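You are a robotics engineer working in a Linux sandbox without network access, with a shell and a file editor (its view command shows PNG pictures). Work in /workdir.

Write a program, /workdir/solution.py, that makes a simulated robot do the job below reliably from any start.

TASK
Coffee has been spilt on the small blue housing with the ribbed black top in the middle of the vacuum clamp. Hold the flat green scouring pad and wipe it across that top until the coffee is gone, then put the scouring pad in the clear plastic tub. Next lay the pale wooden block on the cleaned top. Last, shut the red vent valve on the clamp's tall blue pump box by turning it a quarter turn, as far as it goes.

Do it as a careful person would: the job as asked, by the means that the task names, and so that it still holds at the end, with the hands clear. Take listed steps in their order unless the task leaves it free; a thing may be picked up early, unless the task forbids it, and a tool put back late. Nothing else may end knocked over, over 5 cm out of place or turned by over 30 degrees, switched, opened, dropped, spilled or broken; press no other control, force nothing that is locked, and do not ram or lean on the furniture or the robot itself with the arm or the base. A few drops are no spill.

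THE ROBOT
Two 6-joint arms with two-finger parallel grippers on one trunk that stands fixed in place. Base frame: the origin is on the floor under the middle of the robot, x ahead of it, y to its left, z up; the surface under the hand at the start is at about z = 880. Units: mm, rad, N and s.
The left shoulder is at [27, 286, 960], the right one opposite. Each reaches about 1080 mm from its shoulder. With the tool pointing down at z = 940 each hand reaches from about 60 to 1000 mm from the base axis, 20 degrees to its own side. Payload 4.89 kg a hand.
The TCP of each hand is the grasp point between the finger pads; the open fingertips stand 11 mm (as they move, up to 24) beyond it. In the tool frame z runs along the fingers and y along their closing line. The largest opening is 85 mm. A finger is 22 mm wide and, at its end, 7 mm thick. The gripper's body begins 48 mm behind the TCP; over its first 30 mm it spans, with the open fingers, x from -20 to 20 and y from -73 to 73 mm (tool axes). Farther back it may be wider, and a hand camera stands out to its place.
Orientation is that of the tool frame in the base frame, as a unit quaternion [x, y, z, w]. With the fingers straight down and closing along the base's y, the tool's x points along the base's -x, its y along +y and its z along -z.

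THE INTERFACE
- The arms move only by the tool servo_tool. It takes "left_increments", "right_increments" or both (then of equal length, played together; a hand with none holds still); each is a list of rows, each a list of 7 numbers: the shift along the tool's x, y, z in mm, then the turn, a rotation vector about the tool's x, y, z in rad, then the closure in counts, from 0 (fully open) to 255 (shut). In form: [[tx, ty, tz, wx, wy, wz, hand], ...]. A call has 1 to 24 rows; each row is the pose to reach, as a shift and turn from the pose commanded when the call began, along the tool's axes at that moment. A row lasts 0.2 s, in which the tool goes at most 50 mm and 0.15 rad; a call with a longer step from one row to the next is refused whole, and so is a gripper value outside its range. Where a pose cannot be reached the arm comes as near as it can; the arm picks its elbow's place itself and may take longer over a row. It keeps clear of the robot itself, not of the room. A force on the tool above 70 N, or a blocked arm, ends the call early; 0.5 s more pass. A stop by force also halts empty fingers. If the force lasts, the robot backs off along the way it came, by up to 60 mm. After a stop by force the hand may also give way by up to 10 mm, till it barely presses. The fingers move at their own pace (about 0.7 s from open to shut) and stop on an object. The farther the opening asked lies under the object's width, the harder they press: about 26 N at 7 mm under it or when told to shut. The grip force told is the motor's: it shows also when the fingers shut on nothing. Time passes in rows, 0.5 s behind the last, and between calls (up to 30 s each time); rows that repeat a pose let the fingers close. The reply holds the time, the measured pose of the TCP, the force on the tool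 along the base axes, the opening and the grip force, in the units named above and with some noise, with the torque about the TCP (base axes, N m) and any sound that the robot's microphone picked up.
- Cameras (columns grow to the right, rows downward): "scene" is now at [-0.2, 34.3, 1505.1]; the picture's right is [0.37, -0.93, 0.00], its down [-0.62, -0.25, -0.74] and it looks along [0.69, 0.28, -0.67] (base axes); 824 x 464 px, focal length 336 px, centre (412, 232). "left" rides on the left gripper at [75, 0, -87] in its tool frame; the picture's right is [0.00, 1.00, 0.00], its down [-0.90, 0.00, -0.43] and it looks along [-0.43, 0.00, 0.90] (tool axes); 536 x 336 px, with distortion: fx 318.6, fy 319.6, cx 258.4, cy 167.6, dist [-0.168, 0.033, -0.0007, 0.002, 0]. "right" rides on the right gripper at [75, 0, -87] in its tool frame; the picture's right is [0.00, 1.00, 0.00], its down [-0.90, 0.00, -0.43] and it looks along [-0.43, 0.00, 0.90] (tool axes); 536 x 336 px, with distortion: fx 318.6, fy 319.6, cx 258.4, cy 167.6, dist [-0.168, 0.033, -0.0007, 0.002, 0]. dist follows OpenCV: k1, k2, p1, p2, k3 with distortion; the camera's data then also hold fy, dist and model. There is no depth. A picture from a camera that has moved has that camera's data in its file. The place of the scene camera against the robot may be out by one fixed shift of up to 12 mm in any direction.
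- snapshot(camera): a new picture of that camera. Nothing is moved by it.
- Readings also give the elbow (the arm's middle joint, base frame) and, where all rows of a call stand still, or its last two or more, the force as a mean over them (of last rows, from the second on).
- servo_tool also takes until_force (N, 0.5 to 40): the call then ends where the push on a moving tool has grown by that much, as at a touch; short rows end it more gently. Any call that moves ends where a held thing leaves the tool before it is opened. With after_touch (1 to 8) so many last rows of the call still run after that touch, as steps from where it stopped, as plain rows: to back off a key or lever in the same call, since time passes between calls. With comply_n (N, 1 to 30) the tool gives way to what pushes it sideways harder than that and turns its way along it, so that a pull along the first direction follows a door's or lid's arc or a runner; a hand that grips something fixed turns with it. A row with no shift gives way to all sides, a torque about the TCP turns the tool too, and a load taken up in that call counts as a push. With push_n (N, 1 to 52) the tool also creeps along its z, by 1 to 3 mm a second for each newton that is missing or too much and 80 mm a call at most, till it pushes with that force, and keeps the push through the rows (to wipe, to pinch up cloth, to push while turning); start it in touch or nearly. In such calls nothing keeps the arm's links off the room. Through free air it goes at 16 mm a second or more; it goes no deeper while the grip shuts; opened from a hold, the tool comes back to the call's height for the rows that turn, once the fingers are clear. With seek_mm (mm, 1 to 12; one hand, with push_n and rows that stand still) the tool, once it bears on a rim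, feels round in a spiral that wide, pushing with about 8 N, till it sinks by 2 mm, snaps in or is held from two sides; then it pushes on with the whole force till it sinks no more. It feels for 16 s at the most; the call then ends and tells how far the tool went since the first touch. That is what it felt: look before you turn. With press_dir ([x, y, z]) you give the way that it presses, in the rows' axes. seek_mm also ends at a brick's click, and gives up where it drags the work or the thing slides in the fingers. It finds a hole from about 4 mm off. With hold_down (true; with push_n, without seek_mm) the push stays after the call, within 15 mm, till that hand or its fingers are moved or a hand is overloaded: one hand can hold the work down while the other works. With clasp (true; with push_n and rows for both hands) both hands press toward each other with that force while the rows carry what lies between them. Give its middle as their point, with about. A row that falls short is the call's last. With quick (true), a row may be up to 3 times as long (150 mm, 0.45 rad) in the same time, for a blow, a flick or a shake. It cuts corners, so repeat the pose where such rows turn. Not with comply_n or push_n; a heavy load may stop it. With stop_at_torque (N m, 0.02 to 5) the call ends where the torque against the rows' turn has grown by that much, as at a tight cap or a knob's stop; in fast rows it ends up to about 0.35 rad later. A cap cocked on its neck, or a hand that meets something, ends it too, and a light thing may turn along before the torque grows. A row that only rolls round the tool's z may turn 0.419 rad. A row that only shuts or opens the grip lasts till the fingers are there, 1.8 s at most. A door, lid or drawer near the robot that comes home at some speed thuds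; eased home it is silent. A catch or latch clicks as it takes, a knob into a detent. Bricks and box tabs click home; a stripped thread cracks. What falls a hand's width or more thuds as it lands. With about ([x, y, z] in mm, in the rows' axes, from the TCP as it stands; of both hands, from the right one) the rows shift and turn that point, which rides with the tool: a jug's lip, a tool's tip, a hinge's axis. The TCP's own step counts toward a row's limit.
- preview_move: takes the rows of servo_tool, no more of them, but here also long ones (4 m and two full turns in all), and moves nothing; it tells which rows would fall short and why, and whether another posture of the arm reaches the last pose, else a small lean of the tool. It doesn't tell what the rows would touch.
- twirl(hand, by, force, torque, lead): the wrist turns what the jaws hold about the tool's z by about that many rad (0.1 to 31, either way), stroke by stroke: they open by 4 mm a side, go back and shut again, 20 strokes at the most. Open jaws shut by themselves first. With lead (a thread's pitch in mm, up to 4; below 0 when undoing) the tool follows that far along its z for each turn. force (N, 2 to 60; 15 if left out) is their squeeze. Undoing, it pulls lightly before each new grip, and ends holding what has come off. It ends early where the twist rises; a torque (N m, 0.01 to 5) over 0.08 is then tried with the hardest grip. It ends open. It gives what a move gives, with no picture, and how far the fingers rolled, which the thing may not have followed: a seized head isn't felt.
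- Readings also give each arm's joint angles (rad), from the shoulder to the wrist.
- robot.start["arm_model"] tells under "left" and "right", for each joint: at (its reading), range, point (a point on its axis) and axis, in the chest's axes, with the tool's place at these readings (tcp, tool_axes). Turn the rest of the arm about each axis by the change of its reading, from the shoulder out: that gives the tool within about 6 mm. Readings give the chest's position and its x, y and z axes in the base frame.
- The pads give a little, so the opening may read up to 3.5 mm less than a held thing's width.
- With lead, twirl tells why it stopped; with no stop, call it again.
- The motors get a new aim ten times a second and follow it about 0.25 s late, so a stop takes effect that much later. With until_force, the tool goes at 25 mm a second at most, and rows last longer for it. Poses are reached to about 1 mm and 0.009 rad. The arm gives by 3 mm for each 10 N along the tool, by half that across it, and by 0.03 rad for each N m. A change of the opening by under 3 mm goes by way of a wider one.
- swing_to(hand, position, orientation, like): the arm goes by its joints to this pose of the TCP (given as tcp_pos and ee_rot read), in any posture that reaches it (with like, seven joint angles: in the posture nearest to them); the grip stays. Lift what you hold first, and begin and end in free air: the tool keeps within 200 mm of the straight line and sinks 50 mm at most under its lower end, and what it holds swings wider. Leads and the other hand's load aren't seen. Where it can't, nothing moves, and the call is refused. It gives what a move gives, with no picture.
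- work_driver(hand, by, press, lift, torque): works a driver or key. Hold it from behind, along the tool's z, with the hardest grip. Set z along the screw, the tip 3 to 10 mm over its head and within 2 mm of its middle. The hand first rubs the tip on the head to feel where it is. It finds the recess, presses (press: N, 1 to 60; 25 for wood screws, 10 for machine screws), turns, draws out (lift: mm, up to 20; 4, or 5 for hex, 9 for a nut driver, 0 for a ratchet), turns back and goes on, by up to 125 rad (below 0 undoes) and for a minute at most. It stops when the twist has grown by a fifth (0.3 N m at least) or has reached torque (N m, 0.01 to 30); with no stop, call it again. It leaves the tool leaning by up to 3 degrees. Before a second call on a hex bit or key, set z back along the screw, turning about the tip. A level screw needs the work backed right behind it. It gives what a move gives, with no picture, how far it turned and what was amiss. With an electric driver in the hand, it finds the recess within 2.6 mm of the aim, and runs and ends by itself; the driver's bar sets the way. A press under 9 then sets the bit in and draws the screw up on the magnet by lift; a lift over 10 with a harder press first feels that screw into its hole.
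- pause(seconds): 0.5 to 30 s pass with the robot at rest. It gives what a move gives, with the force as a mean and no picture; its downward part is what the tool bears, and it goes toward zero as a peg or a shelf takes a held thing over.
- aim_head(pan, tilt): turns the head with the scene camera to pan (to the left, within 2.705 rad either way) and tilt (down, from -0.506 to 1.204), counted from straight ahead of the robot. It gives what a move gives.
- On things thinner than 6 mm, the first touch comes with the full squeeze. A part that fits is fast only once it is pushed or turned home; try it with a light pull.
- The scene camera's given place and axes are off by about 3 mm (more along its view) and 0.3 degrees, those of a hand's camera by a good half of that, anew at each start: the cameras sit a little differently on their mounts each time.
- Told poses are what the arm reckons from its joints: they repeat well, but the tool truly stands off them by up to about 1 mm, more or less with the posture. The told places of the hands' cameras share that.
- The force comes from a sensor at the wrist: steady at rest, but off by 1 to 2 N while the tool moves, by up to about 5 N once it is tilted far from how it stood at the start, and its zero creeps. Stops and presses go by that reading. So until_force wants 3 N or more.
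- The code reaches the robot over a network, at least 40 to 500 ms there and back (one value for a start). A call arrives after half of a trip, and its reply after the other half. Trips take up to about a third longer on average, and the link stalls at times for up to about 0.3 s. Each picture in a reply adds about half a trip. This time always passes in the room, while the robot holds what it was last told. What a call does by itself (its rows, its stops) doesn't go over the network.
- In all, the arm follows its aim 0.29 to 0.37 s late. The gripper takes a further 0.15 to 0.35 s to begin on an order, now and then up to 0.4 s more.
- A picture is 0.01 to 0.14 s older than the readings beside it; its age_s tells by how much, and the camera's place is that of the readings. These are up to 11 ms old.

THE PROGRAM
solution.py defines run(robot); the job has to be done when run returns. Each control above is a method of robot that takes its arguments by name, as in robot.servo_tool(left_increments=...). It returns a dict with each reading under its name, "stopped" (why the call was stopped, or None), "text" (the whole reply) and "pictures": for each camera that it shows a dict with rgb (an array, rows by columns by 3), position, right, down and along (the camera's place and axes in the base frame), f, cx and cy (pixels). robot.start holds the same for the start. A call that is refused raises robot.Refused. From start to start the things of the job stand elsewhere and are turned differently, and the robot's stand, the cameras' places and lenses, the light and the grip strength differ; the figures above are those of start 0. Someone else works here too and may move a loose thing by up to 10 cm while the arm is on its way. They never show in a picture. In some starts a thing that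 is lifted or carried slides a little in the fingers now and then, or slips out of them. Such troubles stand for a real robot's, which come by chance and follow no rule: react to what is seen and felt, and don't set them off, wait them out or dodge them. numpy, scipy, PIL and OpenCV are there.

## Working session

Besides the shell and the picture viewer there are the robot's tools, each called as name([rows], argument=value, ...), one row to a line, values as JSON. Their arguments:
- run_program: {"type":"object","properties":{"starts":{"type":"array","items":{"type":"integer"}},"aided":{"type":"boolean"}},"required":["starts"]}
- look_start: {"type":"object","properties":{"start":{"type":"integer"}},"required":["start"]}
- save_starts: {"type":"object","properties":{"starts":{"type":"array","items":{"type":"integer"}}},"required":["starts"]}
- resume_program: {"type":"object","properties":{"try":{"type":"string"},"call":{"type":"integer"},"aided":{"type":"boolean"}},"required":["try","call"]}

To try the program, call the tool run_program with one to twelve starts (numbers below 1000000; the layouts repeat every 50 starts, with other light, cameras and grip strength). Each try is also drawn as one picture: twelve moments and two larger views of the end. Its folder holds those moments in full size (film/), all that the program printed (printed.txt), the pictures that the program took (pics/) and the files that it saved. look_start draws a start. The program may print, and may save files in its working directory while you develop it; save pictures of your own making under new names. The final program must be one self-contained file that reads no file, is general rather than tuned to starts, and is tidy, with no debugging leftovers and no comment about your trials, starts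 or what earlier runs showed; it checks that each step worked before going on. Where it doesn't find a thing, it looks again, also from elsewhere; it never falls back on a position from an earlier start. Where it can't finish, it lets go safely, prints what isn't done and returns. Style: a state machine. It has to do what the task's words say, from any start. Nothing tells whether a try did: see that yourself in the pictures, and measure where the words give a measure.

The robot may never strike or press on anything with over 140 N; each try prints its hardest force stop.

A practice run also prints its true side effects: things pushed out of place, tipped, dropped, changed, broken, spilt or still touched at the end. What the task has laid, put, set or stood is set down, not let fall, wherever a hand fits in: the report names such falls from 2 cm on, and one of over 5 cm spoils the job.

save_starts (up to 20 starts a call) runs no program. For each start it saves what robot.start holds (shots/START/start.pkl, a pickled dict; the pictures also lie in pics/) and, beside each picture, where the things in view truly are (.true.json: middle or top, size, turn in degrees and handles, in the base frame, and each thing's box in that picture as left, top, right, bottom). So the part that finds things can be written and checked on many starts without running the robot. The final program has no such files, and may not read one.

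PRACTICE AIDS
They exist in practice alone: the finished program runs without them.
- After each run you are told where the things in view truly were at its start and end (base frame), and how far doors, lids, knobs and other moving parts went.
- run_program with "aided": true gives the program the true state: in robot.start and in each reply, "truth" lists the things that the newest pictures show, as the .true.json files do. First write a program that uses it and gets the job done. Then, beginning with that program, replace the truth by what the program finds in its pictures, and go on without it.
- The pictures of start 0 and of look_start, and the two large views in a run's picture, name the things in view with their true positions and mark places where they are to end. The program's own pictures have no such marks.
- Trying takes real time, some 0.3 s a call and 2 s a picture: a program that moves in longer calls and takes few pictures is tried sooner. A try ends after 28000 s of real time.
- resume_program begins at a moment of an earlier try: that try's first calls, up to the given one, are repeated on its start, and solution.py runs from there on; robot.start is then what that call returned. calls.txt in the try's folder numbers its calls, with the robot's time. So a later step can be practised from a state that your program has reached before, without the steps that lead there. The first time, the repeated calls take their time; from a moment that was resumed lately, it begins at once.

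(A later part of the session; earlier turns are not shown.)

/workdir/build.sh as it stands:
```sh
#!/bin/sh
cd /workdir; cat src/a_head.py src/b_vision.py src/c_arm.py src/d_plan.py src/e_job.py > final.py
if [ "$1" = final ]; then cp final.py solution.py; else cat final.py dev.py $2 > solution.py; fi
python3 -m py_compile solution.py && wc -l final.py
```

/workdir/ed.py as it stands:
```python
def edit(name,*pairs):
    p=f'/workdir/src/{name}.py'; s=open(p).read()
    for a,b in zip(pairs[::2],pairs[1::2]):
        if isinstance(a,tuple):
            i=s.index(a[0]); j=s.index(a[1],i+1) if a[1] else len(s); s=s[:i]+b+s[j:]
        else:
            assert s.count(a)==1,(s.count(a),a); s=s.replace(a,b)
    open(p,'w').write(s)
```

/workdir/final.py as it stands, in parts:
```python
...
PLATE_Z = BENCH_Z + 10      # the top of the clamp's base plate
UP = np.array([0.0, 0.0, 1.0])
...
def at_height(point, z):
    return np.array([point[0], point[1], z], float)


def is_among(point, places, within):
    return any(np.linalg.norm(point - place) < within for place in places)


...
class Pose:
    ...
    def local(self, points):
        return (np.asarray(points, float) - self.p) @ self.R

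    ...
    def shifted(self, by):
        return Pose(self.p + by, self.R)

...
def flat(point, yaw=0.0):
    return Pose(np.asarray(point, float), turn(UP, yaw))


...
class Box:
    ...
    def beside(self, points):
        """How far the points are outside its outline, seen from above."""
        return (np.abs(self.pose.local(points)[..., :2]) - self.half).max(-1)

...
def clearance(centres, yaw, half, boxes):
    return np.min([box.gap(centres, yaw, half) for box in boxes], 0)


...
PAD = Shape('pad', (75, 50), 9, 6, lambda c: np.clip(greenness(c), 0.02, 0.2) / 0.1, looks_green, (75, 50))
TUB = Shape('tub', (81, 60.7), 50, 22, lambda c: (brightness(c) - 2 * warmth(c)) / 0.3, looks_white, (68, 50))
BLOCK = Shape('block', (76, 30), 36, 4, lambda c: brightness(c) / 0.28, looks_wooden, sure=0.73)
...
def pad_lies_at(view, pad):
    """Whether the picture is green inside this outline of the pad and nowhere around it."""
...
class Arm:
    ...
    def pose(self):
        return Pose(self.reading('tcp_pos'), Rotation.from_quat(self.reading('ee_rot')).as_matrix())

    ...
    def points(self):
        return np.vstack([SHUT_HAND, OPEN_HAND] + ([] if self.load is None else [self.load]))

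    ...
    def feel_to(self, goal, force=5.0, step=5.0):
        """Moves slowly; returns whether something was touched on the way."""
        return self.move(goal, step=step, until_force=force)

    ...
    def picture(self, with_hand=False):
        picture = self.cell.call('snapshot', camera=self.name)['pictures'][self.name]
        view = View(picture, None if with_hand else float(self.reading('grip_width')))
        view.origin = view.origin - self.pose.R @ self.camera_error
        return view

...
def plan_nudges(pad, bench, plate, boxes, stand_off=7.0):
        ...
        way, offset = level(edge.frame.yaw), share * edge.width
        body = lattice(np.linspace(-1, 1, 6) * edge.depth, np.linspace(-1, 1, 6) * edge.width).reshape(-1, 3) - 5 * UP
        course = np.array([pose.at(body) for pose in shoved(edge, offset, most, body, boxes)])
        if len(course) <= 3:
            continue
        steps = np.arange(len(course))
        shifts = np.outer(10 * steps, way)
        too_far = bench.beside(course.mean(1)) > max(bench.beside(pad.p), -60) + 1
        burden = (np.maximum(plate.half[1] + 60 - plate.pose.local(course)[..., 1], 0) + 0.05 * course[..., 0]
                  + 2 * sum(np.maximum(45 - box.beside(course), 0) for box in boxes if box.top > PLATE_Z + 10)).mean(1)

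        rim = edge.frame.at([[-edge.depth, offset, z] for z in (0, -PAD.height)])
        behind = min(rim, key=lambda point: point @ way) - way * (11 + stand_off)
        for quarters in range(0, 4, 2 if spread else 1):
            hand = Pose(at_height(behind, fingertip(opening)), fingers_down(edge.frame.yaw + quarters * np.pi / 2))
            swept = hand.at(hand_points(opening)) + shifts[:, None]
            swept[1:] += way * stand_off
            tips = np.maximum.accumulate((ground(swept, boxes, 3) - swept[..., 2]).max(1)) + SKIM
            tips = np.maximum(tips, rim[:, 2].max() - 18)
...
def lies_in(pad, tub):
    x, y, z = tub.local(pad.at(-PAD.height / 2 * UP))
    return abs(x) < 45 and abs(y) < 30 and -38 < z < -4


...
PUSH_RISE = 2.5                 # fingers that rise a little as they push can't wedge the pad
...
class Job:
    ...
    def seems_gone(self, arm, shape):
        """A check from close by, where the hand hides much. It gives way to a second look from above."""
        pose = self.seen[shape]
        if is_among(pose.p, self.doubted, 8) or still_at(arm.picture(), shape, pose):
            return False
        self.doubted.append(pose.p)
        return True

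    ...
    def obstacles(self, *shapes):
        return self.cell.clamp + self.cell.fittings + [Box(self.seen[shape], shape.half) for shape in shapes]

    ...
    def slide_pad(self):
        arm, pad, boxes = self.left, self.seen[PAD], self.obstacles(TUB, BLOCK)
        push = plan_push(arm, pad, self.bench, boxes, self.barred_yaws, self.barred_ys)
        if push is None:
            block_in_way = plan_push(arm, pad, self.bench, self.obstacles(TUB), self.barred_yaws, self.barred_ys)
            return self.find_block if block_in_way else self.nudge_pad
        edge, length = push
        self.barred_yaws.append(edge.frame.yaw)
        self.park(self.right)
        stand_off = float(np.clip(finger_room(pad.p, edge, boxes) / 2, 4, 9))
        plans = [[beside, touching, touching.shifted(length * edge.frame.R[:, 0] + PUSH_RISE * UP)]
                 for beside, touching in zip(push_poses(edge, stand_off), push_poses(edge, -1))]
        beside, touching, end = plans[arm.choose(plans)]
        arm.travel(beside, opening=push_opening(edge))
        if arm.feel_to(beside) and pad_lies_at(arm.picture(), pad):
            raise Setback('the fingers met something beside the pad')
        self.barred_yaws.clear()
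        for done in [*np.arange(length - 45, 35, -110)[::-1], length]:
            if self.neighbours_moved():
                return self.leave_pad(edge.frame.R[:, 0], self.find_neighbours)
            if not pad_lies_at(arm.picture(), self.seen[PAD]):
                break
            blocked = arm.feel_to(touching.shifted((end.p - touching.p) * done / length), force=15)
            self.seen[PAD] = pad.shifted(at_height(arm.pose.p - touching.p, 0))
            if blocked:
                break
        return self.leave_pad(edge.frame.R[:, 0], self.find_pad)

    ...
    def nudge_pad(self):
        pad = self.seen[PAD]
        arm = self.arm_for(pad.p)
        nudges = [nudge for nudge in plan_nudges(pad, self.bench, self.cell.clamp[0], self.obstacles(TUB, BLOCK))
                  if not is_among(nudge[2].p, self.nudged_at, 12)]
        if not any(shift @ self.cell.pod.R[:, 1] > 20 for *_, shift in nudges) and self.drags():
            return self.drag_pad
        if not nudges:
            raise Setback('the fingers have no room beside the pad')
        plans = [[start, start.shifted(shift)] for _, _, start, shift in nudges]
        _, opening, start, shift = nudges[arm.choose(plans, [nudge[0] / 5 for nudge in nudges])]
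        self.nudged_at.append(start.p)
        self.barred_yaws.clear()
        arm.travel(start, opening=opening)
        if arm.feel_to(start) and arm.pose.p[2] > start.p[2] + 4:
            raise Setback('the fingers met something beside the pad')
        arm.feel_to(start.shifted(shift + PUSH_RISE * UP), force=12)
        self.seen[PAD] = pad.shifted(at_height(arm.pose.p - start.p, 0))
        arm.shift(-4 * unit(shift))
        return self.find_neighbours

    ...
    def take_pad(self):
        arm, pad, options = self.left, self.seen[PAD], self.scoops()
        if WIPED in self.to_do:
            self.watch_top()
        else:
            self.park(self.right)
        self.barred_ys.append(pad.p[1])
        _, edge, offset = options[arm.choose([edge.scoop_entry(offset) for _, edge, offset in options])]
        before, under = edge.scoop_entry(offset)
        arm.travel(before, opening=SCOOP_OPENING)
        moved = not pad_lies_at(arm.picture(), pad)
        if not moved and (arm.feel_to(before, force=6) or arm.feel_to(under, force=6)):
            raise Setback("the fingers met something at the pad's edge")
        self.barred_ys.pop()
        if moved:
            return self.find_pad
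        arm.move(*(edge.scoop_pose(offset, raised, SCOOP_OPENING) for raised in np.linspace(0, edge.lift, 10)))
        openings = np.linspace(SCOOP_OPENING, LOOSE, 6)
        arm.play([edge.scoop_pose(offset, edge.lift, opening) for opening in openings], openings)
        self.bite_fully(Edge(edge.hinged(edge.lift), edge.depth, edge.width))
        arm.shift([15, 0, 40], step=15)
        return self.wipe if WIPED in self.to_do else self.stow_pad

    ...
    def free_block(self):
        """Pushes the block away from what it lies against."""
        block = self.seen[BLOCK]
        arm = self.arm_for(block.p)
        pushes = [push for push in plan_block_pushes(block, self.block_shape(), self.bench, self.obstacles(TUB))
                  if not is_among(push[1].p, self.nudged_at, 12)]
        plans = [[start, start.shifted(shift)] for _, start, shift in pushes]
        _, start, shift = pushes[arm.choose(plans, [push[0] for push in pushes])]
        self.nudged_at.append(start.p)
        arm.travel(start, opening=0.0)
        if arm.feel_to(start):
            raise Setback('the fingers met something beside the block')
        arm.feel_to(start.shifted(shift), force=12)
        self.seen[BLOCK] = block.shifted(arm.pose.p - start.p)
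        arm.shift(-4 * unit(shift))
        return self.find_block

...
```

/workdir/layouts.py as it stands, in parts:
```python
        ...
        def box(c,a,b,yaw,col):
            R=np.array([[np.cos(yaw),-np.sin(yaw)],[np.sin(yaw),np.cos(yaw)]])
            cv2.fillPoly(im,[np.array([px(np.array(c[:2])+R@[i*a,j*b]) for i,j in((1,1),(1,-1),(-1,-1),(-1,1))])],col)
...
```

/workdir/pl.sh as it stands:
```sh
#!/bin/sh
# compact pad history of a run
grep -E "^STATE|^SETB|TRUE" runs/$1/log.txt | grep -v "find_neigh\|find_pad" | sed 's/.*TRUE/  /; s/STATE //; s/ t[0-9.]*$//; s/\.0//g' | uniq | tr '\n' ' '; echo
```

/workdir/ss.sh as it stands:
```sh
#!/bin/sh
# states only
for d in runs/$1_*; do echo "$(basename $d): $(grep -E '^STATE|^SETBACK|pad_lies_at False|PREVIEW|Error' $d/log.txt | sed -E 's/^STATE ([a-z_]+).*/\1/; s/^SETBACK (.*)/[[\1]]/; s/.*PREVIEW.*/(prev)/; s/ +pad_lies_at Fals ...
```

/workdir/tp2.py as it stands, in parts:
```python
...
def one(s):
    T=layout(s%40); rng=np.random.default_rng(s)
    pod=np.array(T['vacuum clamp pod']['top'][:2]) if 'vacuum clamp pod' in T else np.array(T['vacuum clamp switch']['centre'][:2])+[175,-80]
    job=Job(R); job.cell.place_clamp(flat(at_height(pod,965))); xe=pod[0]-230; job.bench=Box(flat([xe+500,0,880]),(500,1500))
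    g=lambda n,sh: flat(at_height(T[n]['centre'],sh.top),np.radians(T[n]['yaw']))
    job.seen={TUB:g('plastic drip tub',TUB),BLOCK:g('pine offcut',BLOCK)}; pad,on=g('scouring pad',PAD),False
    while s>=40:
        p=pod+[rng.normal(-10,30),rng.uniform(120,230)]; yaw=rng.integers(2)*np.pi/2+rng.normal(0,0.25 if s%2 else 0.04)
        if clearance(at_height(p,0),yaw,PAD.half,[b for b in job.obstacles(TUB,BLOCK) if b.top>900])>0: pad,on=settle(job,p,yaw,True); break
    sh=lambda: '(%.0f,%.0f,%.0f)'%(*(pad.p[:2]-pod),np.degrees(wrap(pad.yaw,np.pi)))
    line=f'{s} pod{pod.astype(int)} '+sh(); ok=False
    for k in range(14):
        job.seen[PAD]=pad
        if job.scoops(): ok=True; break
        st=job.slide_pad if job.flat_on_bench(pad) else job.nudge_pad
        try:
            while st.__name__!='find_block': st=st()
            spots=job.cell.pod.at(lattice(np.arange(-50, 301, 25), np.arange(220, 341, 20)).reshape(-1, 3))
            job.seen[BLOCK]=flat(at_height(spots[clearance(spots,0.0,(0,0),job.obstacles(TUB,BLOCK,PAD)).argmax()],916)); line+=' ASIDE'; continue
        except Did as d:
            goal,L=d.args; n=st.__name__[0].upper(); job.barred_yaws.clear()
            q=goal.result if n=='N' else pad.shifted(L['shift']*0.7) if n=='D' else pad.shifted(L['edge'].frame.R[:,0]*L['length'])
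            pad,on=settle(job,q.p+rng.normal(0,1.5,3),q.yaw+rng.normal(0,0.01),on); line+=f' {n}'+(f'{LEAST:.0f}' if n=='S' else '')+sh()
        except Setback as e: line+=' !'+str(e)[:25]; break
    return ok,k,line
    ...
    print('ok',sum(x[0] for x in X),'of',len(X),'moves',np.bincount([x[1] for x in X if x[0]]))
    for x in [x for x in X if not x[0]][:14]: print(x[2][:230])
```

```bash
cd /workdir; sed -n '198,237p' src/b_vision.py; grep -h "loose_pad" runs/050_start226/log.txt | tail -6; grep -h -A6 "STATE check_tub" runs/04[29]*/log.txt runs/039*/log.txt | grep loose_pad | sed -E 's/.*tilt ([0-9]+) ctr \[ *[0-9.]+ +[0-9.]+ +([0-9]+).*/\2/' | sort | uniq -c | tr '\n' ' '; grep -A12 "STATE settle_pad" runs/050_start226/log.txt | grep -v snap | cut -c1-150 | head -8
```

```text
def locate(view, shape, plane, span=(130, 130), least=None, accept=lambda pose: True):
    """The pose of the shape whose top lies in the plane, or None."""
    fits = [fit_outline(view, shape, place) for place in rough_places(view, shape, plane, span)]
    for pose, share in sorted(fits, key=lambda fit: -fit[1]):
        if share >= (least or shape.sure) and right_colours(view, shape, pose) and accept(pose):
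            return pose
    return None


def still_at(view, shape, pose):
    """Whether the part of the outline that is in view runs where it did."""
    now, share = fit_outline(view, shape, pose)
    return share > 0.53 and np.linalg.norm(now.p - pose.p) < 9


def amid_blue_parts(view, pod):
    """Whether the blue control strip and pump box show where they belong before and behind this top."""
    tint = warmth(view.colours(pod.p + np.array([[[-165, 25, -55], [270, 35, 85]]])))
    return abs(wrap(pod.yaw, np.pi / 2)) < 0.25 and np.any(tint < -0.12) and not np.any(tint > 0)


def bench_edge(view, nearest, farthest):
    """The x between these two where the wooden top ends toward the robot, or None."""
    xs = np.arange(nearest, farthest, 0.5)
    colours = view.colours(lattice(xs, view.origin[1] + np.arange(-200, 200, 4)) + UP * BENCH_Z)
    rise = ndimage.gaussian_filter1d(np.maximum(colours[..., 0] - colours[..., 2], 0), 2.5, axis=0, order=1, mode='nearest')
    seen = np.isfinite(rise).sum(1)
    strength = np.nansum(np.clip(rise, -6, 6), 1) / np.maximum(seen, 25)
    best = int(strength.argmax())
    return float(xs[best]) if strength[best] > 0.8 and 0 < best < len(xs) - 1 else None


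def pad_lies_at(view, pad):
    """Whether the picture is green inside this outline of the pad and nowhere around it."""
    grid = lattice(np.arange(-111, 112, 3), np.arange(-87, 88, 3))
    green = greenness(view.colours(pad.at(grid)))
    beyond = (np.abs(grid[..., :2]) - PAD.half).max(-1)
    inside, around = green[beyond < -4], green[beyond > 12]
    return np.sum(inside < 0.06) + np.sum(around > 0.1) <= 0.06 * np.isfinite(inside).sum()

  loose_pad (525.7,658.8,952.3) 16.8 tilt 83 ctr [524. 663. 952.] TRUE [528.0, 669.0, 954.0] y23.0 t92
  loose_pad (519.0,673.9,945.8) 25.1 tilt 87 ctr [521. 670. 946.] TRUE [528.0, 669.0, 954.0] y23.0 t92
  loose_pad (527.9,663.3,949.4) 19.4 tilt 87 ctr [526. 667. 949.] TRUE [528.0, 669.0, 954.0] y23.0 t92
  loose_pad (549.6,661.1,928.1) -180.0 tilt 27 ctr [551. 660. 924.] TRUE [550.0, 661.0, 928.0] y0.0 t27
  loose_pad (548.1,661.6,929.2) 179.7 tilt 28 ctr [550. 660. 925.] TRUE [550.0, 661.0, 928.0] y0.0 t27
  loose_pad (548.2,661.1,929.7) 179.7 tilt 28 ctr [550. 660. 926.] TRUE [550.0, 661.0, 928.0] y0.0 t27
      4   loose_pad None       1 900       1 905       1 907       3 908      12 909       4 910       3 911       5 912 STATE settle_pad #131 t257.8
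   #133 t262.7 l n12  [515.0, 687.7, 1046.1] F [-0.1, -0.4, 0.1] w 0.0  
   #134 t267.6 l n24 {'until_force': 3} [514.9, 686.8, 991.0] F [0.2, -0.8, 0.5] w 0.0 row 21 (left hand): the force on the tool changed by as much as
   #135 t269.3 l n5  [515.1, 687.6, 1070.6] F [0.1, -1.3, -0.3] w 0.0  
STATE find_neighbours #135 t269.3
   #137 t274.8 l n17  [623.4, 252.7, 1053.0] F [0.4, -0.1, 0.2] w 85.3  
  locate block (582.9,274.8,916.0) 80.5 q1.00 ERR [-1.1 -1.2  0. ]
   #140 t279.7 l n17  [556.2, 712.8, 1063.2] F [0.3, -0.6, -0.5] w 85.3  
```

```bash
cd /workdir; python3 - <<'EOF'
from ed import edit
edit('b_vision', '''    """Whether the part of the outline that is in view runs where it did."""
    now, share''', '''    """Whether the part of the outline that is in view runs where it did."""
    if shape is PAD:
        return pad_lies_at(view, pose)
    now, share''')
edit('d_plan', '-38 < z < -4', '-38 < z < -9')
edit('e_job', "        moved = not pad_lies_at(arm.picture(), pad)\n", "        moved = self.seems_gone(arm, PAD)\n",
 "            if not pad_lies_at(arm.picture(), self.seen[PAD]):\n", "            if self.seems_gone(arm, PAD):\n")
s=open('tp2.py').read()
s=s.replace("    while s>=40:\n","""    while s>=1000:
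        p=np.array([xe+rng.uniform(30,420),rng.uniform(pod[1]+200,620)]); yaw=rng.uniform(0,np.pi)
        if clearance(at_height(p,0),yaw,PAD.half,job.obstacles(TUB,BLOCK))>5: pad=flat(at_height(p,889),yaw); break
    while 40<=s<1000:
""")
open('tp2.py','w').write(s)
EOF
./build.sh dev inj.py; time python3 tp2.py "range(1000,1100)"
```

```text
1656 final.py
Still running in the background as job /tmp/bash_jobs.1000/40e5244e3aff (pid 12454).
```

```bash
cd /workdir; cat /tmp/bash_jobs.1000/40e5244e3aff/stdout | cut -c1-200
```

```text
1656 final.py
ok 95 of 100 moves [ 1 30 32 18  8  1  0  2  2  1]
1007 pod[ 458 -210] (-172,714,-64) N(-162,692,-77) N(-167,718,-77) N(-160,694,-88) N(-168,745,-67) N(-163,722,-80) N(-170,744,-68) N(-160,715,-68) N(-169,756,-87) ASIDE S2364(-180,756,-87) N(-178,735,
1012 pod[ 458 -260] (-81,731,43) N(-132,778,42) N(-169,748,43) N(-159,734,28) N(-171,751,43) N(-152,731,44) N(-168,745,60) N(-153,733,45) N(-169,714,57) N(-155,701,42) N(-170,714,57) !the left arm fin
1041 pod[ 558 -210] (-113,760,-57) N(-163,732,-57) N(-145,705,-57) N(-173,688,-56) N(-150,706,-57) N(-164,734,-57) N(-139,751,-57) N(-164,732,-57) N(-150,713,-69) N(-169,759,-69) N(-159,727,-69) N(-16
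1052 pod[ 458 -260] (-113,806,33) N(-164,772,32) N(-158,756,17) N(-169,777,38) N(-158,763,22) N(-163,779,37) N(-145,755,38) N(-170,739,38) N(-160,721,23) N(-169,737,38) N(-153,715,38) N(-165,729,53) N
1086 pod[ 458 -160] (-192,532,89) N(-192,562,89) N(-190,593,89) N(-191,564,89) !the left arm finds no way
```

```bash
cd /workdir; python3 - <<'EOF'
from ed import edit
edit('d_plan', '''        burden = (np.maximum(plate.half[1] + 60 - plate.pose.local(course)[..., 1], 0) + 0.05 * course[..., 0]
''', '''        burden = (np.maximum(plate.half[1] + 60 - plate.pose.local(course)[..., 1], 0)
                  + 0.05 * course[..., 0] + 0.3 * np.maximum(course[..., 1] - 200, 0)
''')
s=open('tp2.py').read()
s=s.replace("    while 40<=s<1000:\n","""    if s==2022: pad=flat([351,344,889],np.radians(-139))
    if s==2062: pad=flat([292,296,889],np.radians(-139))
    while 40<=s<1000:
""")
s=s.replace("if not x[0]][:14]","if not x[0] or len(X)<10][:14]")
open('tp2.py','w').write(s)
EOF
./build.sh dev inj.py; time python3 tp2.py "[2022,2062,1007,1012,1041,1052,1086]" | cut -c1-220
```

```text
1657 final.py
ok 4 of 7 moves [0 0 0 1 1 1 0 0 1]
2022 pod[ 458 -160] (-107,504,41) N(-162,459,40) N(-137,475,37) N(-162,426,65) S874(-212,450,64)
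2062 pod[ 458 -160] (-166,456,41) N(-137,467,52) N(-155,442,53) N(-127,407,20) S747(-118,382,20) S476(-195,350,20)
1007 pod[ 458 -210] (-172,714,-64) N(-156,657,-89) N(-165,595,68) N(-154,620,81) S5553(-125,784,81) S2381(-162,789,80) S2337(-158,787,80) S2081(-193,588,80) S1361(-212,592,79)
1012 pod[ 458 -260] (-81,731,43) N(-172,645,42) !the left arm finds no way
1041 pod[ 558 -210] (-113,760,-57) N(-163,732,-57) N(-140,675,-80) S2936(-216,661,-80)
1052 pod[ 458 -260] (-113,806,33) N(-60,721,32) N(-172,652,33) !the left arm finds no way
1086 pod[ 458 -160] (-192,532,89) N(-192,562,89) N(-190,593,89) !the left arm finds no way
real	1m31.963s
user	2m45.112s
sys	0m0.276s
```

```bash
cd /workdir; python3 - <<'EOF'
from ed import edit
edit('d_plan', '''        burden = (np.maximum(plate.half[1] + 60 - plate.pose.local(course)[..., 1], 0)
                  + 0.05 * course[..., 0] + 0.3 * np.maximum(course[..., 1] - 200, 0)
                  + 2 * sum(np.maximum(45 - box.beside(course), 0) for box in boxes if box.top > PLATE_Z + 10)).mean(1)
''', '''        burden = awkwardness(course, shoulder, plate, boxes).mean(1)
''', '''def plan_nudges(pad, bench, plate, boxes, stand_off=7.0):''', '''def awkwardness(points, shoulder, plate, boxes):
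    """How bad these places are for the pad: on the plate, by something tall, under the shoulder, far off."""
    return (np.maximum(plate.half[1] + 60 - plate.pose.local(points)[..., 1], 0)
            + 2 * sum(np.maximum(45 - box.beside(points), 0) for box in boxes if box.top > PLATE_Z + 10)
            + np.maximum(280 - np.linalg.norm((points - shoulder)[..., :2], axis=-1), 0)
            + 0.05 * points[..., 0] + 0.3 * np.maximum(points[..., 1] - 200, 0))


def plan_nudges(pad, shoulder, bench, plate, boxes, stand_off=7.0):''')
edit('e_job', '''        nudges = [nudge for nudge in plan_nudges(pad, self.bench, self.cell.clamp[0], self.obstacles(TUB, BLOCK))
                  if not is_among(nudge[2].p, self.nudged_at, 12)]
''', '''        nudges = plan_nudges(pad, self.left.base, self.bench, self.cell.clamp[0], self.obstacles(TUB, BLOCK))
        nudges = [nudge for nudge in nudges if not is_among(nudge[2].p, self.nudged_at, 12)]
''')
EOF
./build.sh dev inj.py; time python3 tp2.py "[2022,2062,1007,1012,1041,1052]" | cut -c1-220
```

```text
1663 final.py
ok 4 of 6 moves [0 0 0 2 1 0 1]
2022 pod[ 458 -160] (-107,504,41) N(-126,451,68) N(-152,387,67) S807(-212,413,67)
2062 pod[ 458 -160] (-166,456,41) N(-137,467,52) N(-113,447,53) N(-154,391,53) S739(-209,431,53)
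1007 pod[ 458 -210] (-172,714,-64) N(-156,657,-89) N(-152,564,-89) N(-168,572,77) ASIDE S2544(-150,642,78) S3266(-211,378,77)
1012 pod[ 458 -260] (-81,731,43) N(-72,712,27) N(-99,701,28) N(-80,716,40) N(-105,698,40) N(-88,717,52) N(-76,705,38) N(-100,686,39) N(-123,667,39) N(-143,649,50) N(-169,614,67) N(-161,637,79) N(-174,608,77) N(-168,635,7
1041 pod[ 558 -210] (-113,760,-57) N(-163,732,-57) N(-140,675,-80) S2936(-216,661,-80)
1052 pod[ 458 -260] (-113,806,33) N(-60,721,32) N(-87,706,33) N(-113,687,33) N(-86,710,48) N(-69,695,32) N(-99,691,44) N(-78,713,44) N(-98,696,32) N(-73,711,32) N(-97,701,21) N(-118,691,32) N(-109,676,16) N(-131,668,29) 
real	2m45.744s
user	5m0.951s
sys	0m0.363s
```

run_program(starts=[225,233,222], aided=true)

```text
start 225: the program ran to its end; ended at 382 s after 197 calls; force stops 0; side effects: none; picture: runs/051_start225/film.png
truly, at the start (base frame, mm): scouring pad middle [418.0, 172.0, 885.0], turned 54.0 degrees; plastic drip tub middle [487.0, 457.0, 905.0], turned -173.0 degrees; pine offcut middle [619.0, 212.0, 898.0], turned -48.0 degrees; vacuum clamp pod top [558.0, -210.0, 965.0], turned -90.0 degrees; vacuum clamp vent valve middle [823.0, -260.0, 1061.0], turned to 90.0 degrees (shut 0.0, open 90.0); vacuum clamp switch middle [383.0, -130.0, 916.0], slid to 0.0 (shut 0.0, open 14.0)
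truly, at the end (base frame, mm): scouring pad middle [505.0, 459.0, 914.0], turned -173.0 degrees; plastic drip tub middle [486.0, 456.0, 905.0], turned -172.0 degrees; pine offcut middle [558.0, -210.0, 983.0], turned 0.0 degrees; vacuum clamp pod top [558.0, -210.0, 965.0], turned -90.0 degrees; vacuum clamp vent valve middle [823.0, -260.0, 1061.0], turned to 90.0 degrees (shut 0.0, open 90.0); bare fibreboard door middle [558.0, -724.0, 925.0], turned -88.0 degrees
truly, parts that move: vacuum clamp vent valve turns from 0 (shut) to 90 (open) degrees: 90 at the start, 90 to 90 on the way, 90 at the end; vacuum clamp switch slides from 0 (shut) to 14 (open) mm: 0 at the start, 0 to 0 on the way, 0 at the end; cabinet hinge arm turns from 0 (shut) to 100 (open) degrees: -0 at the start, -0 to -0 on the way, -0 at the end; cabinet hinge arm turns from 0 (shut) to 100 (open) degrees: -0 at the start, -0 to -0 on the way, -0 at the end; cabinet hinge arm turns from 0 (shut) to 100 (open) degrees: -0 at the start, -0 to -0 on the way, -0 at the end; cabinet hinge arm turns from 0 (shut) to 100 (open) degrees: -0 at the start, -0 to -0 on the way, -0 at the end; cabinet hinge arm turns from 0 (shut) to 100 (open) degrees: -0 at the start, -0 to -0 on the way, -0 at the end; cabinet hinge arm turns from 0 (shut) to 100 (open) degrees: -0 at the start, -0 to -0 on the way, -0 at the end
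wipe: it slipped out of the left hand
lay_block: it slipped out of the left hand
Not done: shutting the vent valve

start 233: the program ran to its end; ended at 510 s after 252 calls; force stops 1, the hardest at 70 N; side effects: none; picture: runs/051_start233/film.png
truly, at the start (base frame, mm): scouring pad middle [435.0, 53.0, 885.0], turned 48.0 degrees; plastic drip tub middle [427.0, 256.0, 905.0], turned -175.0 degrees; pine offcut middle [783.0, 23.0, 898.0], turned -59.0 degrees; vacuum clamp pod top [558.0, -260.0, 965.0], turned -90.0 degrees; vacuum clamp vent valve middle [823.0, -310.0, 1061.0], turned to 90.0 degrees (shut 0.0, open 90.0); vacuum clamp switch middle [383.0, -180.0, 916.0], slid to 0.0 (shut 0.0, open 14.0)
truly, at the end (base frame, mm): scouring pad middle [446.0, 259.0, 914.0], turned -174.0 degrees; plastic drip tub middle [426.0, 257.0, 905.0], turned -175.0 degrees; pine offcut middle [559.0, -259.0, 983.0], turned 0.0 degrees; vacuum clamp pod top [558.0, -260.0, 965.0], turned -90.0 degrees; vacuum clamp vent valve middle [823.0, -310.0, 1061.0], turned to 90.0 degrees (shut 0.0, open 90.0)
truly, parts that move: vacuum clamp vent valve turns from 0 (shut) to 90 (open) degrees: 90 at the start, 90 to 90 on the way, 90 at the end; vacuum clamp switch slides from 0 (shut) to 14 (open) mm: 0 at the start, 0 to 0 on the way, 0 at the end; cabinet hinge arm turns from 0 (shut) to 100 (open) degrees: -0 at the start, -0 to -0 on the way, -0 at the end; cabinet hinge arm turns from 0 (shut) to 100 (open) degrees: -0 at the start, -0 to -0 on the way, -0 at the end; cabinet hinge arm turns from 0 (shut) to 100 (open) degrees: -0 at the start, -0 to -0 on the way, -0 at the end; cabinet hinge arm turns from 0 (shut) to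 100 (open) degrees: -0 at the start, -0 to -0 on the way, -0 at the end; cabinet hinge arm turns from 0 (shut) to 100 (open) degrees: -0 at the start, -0 to -0 on the way, -0 at the end; cabinet hinge arm turns from 0 (shut) to 100 (open) degrees: -0 at the start, -0 to -0 on the way, -0 at the end
wipe: it slipped out of the left hand
nudge_pad: stopped in row 8 (right hand): the force on the tool passed its limit at 70 N (the readings are from after the stop); the commanded pose is now the measured one
lay_block: it slipped out of the left hand
Not done: shutting the vent valve

start 222: the program ran to its end; ended at 394 s after 186 calls; force stops 0; side effects: none; picture: runs/051_start222/film.png
truly, at the start (base frame, mm): scouring pad middle [439.0, 262.0, 885.0], turned 104.0 degrees; plastic drip tub middle [322.0, 463.0, 905.0], turned 45.0 degrees; pine offcut middle [689.0, 137.0, 898.0], turned -111.0 degrees; vacuum clamp pod top [458.0, -160.0, 965.0], turned -90.0 degrees; vacuum clamp vent valve middle [723.0, -210.0, 1061.0], turned to 90.0 degrees (shut 0.0, open 90.0); vacuum clamp switch middle [283.0, -80.0, 916.0], slid to 0.0 (shut 0.0, open 14.0)
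truly, at the end (base frame, mm): scouring pad middle [320.0, 462.0, 912.0], turned -130.0 degrees; plastic drip tub middle [323.0, 469.0, 905.0], turned 47.0 degrees; pine offcut middle [459.0, -160.0, 983.0], turned 0.0 degrees; vacuum clamp pod top [458.0, -160.0, 965.0], turned -90.0 degrees; vacuum clamp vent valve middle [723.0, -210.0, 1061.0], turned to 90.0 degrees (shut 0.0, open 90.0); bare fibreboard door middle [458.0, -674.0, 925.0], turned -88.0 degrees; bare fibreboard door middle [458.0, -672.0, 907.0], turned -89.0 degrees; bare fibreboard door middle [458.0, -670.0, 889.0], turned -90.0 degrees; cabinet hinge arm middle [711.0, 350.0, 904.0], turned to -0.0 degrees (shut 0.0, open 100.0)
truly, parts that move: vacuum clamp vent valve turns from 0 (shut) to 90 (open) degrees: 90 at the start, 90 to 90 on the way, 90 at the end; vacuum clamp switch slides from 0 (shut) to 14 (open) mm: 0 at the start, 0 to 0 on the way, 0 at the end; cabinet hinge arm turns from 0 (shut) to 100 (open) degrees: -0 at the start, -0 to -0 on the way, -0 at the end; cabinet hinge arm turns from 0 (shut) to 100 (open) degrees: -0 at the start, -0 to -0 on the way, -0 at the end; cabinet hinge arm turns from 0 (shut) to 100 (open) degrees: -0 at the start, -0 to -0 on the way, -0 at the end; cabinet hinge arm turns from 0 (shut) to 100 (open) degrees: -0 at the start, -0 to -0 on the way, -0 at the end; cabinet hinge arm turns from 0 (shut) to 100 (open) degrees: -0 at the start, -0 to -0 on the way, -0 at the end; cabinet hinge arm turns from 0 (shut) to 100 (open) degrees: -0 at the start, -0 to -0 on the way, -0 at the end
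stow_pad: it slipped out of the left hand
lay_block: it slipped out of the left hand
Not done: shutting the vent valve
```

```bash
cd /workdir; ./ss.sh 051; ./pl.sh 051_start233; echo; grep -B14 -A8 "passed its limit" runs/051_start233/log.txt | grep -v snap | cut -c1-190 | head -30
```

```text
051_start222: S S T W nb S T TUB find_block take_block B check_block clear_hands 
051_start225: S T wipe [[SLIP]] nb T (moved) T W TUB find_block take_block B check_block clear_hands 
051_start233: S T wipe [[SLIP]] nb find_pad nudge_pad [[Setback stopped in row 8 (right hand): the force on the tool passed its limit at 70 N (the readings are from after the stop); the commanded pose is now the measured one]] nb N S nudge_pad nb S nudge_pad nb S T W TUB find_block take_block B check_block clear_hands 
survey #0 map_bench #10    [435, 53, 885] y48 slide_pad #26    [344, -48, 885] y48 take_pad #39 wipe #50 SETBACK Dropped it slipped out of the left hand    [557, -176, 938] y0 nudge_pad #77 SETBACK Setback stopped in row 8 (right hand): the force on the tool passed its limit at 70 N (the readings are from after the stop); the commanded pose is now the measured one    [567, -167, 935] y0 nudge_pad #94    [567, -82, 889] y0 slide_pad #115 nudge_pad #115    [504, -66, 885] y-11 slide_pad #131 nudge_pad #131    [394, -47, 885] y-10 slide_pad #145    [358, -41, 885] y-10 take_pad #155 wipe #166 check_top #194 stow_pad #196 check_tub #207    [446, 259, 914] y-174 find_block #211 take_block #214 find_block #225 take_block #233 lay_block #239 check_block #246 clear_hands #251 

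  loose_pad None
  loose_pad None
  loose_pad None
   #73 t121.9 r n5  [610.1, -180.2, 1093.3] F [-0.1, -0.6, 0.3] w 85.2  
  loose_pad None
  loose_pad None
  loose_pad (555.9,-176.1,933.1) -179.7 tilt 79 ctr [ 556. -181.  932.] TRUE [557.0, -176.0, 938.0] y0.0 t108
   #76 t123.7 r n3  [578.9, -137.8, 1067.0] F [0.2, -1.2, 0.5] w 85.2  
  loose_pad (557.6,-197.2,929.2) 180.0 tilt 87 ctr [ 558. -193.  929.] TRUE [557.0, -176.0, 938.0] y0.0 t108
STATE nudge_pad #77 t123.7
   #79 t127.5 r n8  [594.6, -168.1, 1034.0] F [0.2, 0.5, -0.3] w 0.0  
   #80 t130.0 r n9 {'until_force': 5.0} [595.0, -169.0, 991.2] F [0.3, 0.2, 0.4] w 0.0  
   #81 t132.4 r n8 {'until_force': 12} [608.0, -202.1, 995.6] F [0.4, 0.4, 1.2] w 0.0 row 8 (right hand): the force on the tool passed its limit at 70 
SETBACK Setback stopped in row 8 (right hand): the force on the tool passed its limit at 70 N (the readings are from after the stop); the commanded pose is now the measured one
   #82 t133.9 r n4  [607.6, -202.0, 1033.9] F [0.2, 0.1, 0.0] w 0.0  
STATE find_neighbours #82 t133.9
   #83 t138.0 r n17  [379.6, -519.9, 1279.4] F [0.6, 0.3, 0.0] w 0.0  
   #85 t143.5 l n24  [711.3, 89.8, 1102.9] F [0.7, 1.9, 0.3] w 85.2  
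   #86 t145.6 l n7  [744.6, 0.9, 1050.1] F [0.4, 1.7, 0.3] w 85.2  
  locate block (783.1,23.3,916.0) 121.4 q1.00 ERR [0.1 0.3 0. ]
   #89 t149.2 l n13  [427.0, 213.0, 1064.5] F [1.2, 1.2, -0.2] w 85.2  
```

```bash
cd /workdir; python3 - <<'EOF'
from ed import edit
edit('e_job', "arm.feel_to(start.shifted(shift + PUSH_RISE * UP), force=12)", "arm.feel_to(start.shifted(shift + PUSH_RISE * UP), force=10, step=3)",
 "arm.feel_to(start.shifted(shift), force=12)", "arm.feel_to(start.shifted(shift), force=10, step=3)")
EOF
./build.sh dev; rm -rf src_v8; cp -r src src_v8; df -h . | tail -1
```

```text
1663 final.py
/dev/vda        252G  4.5G   77G   6% /
```

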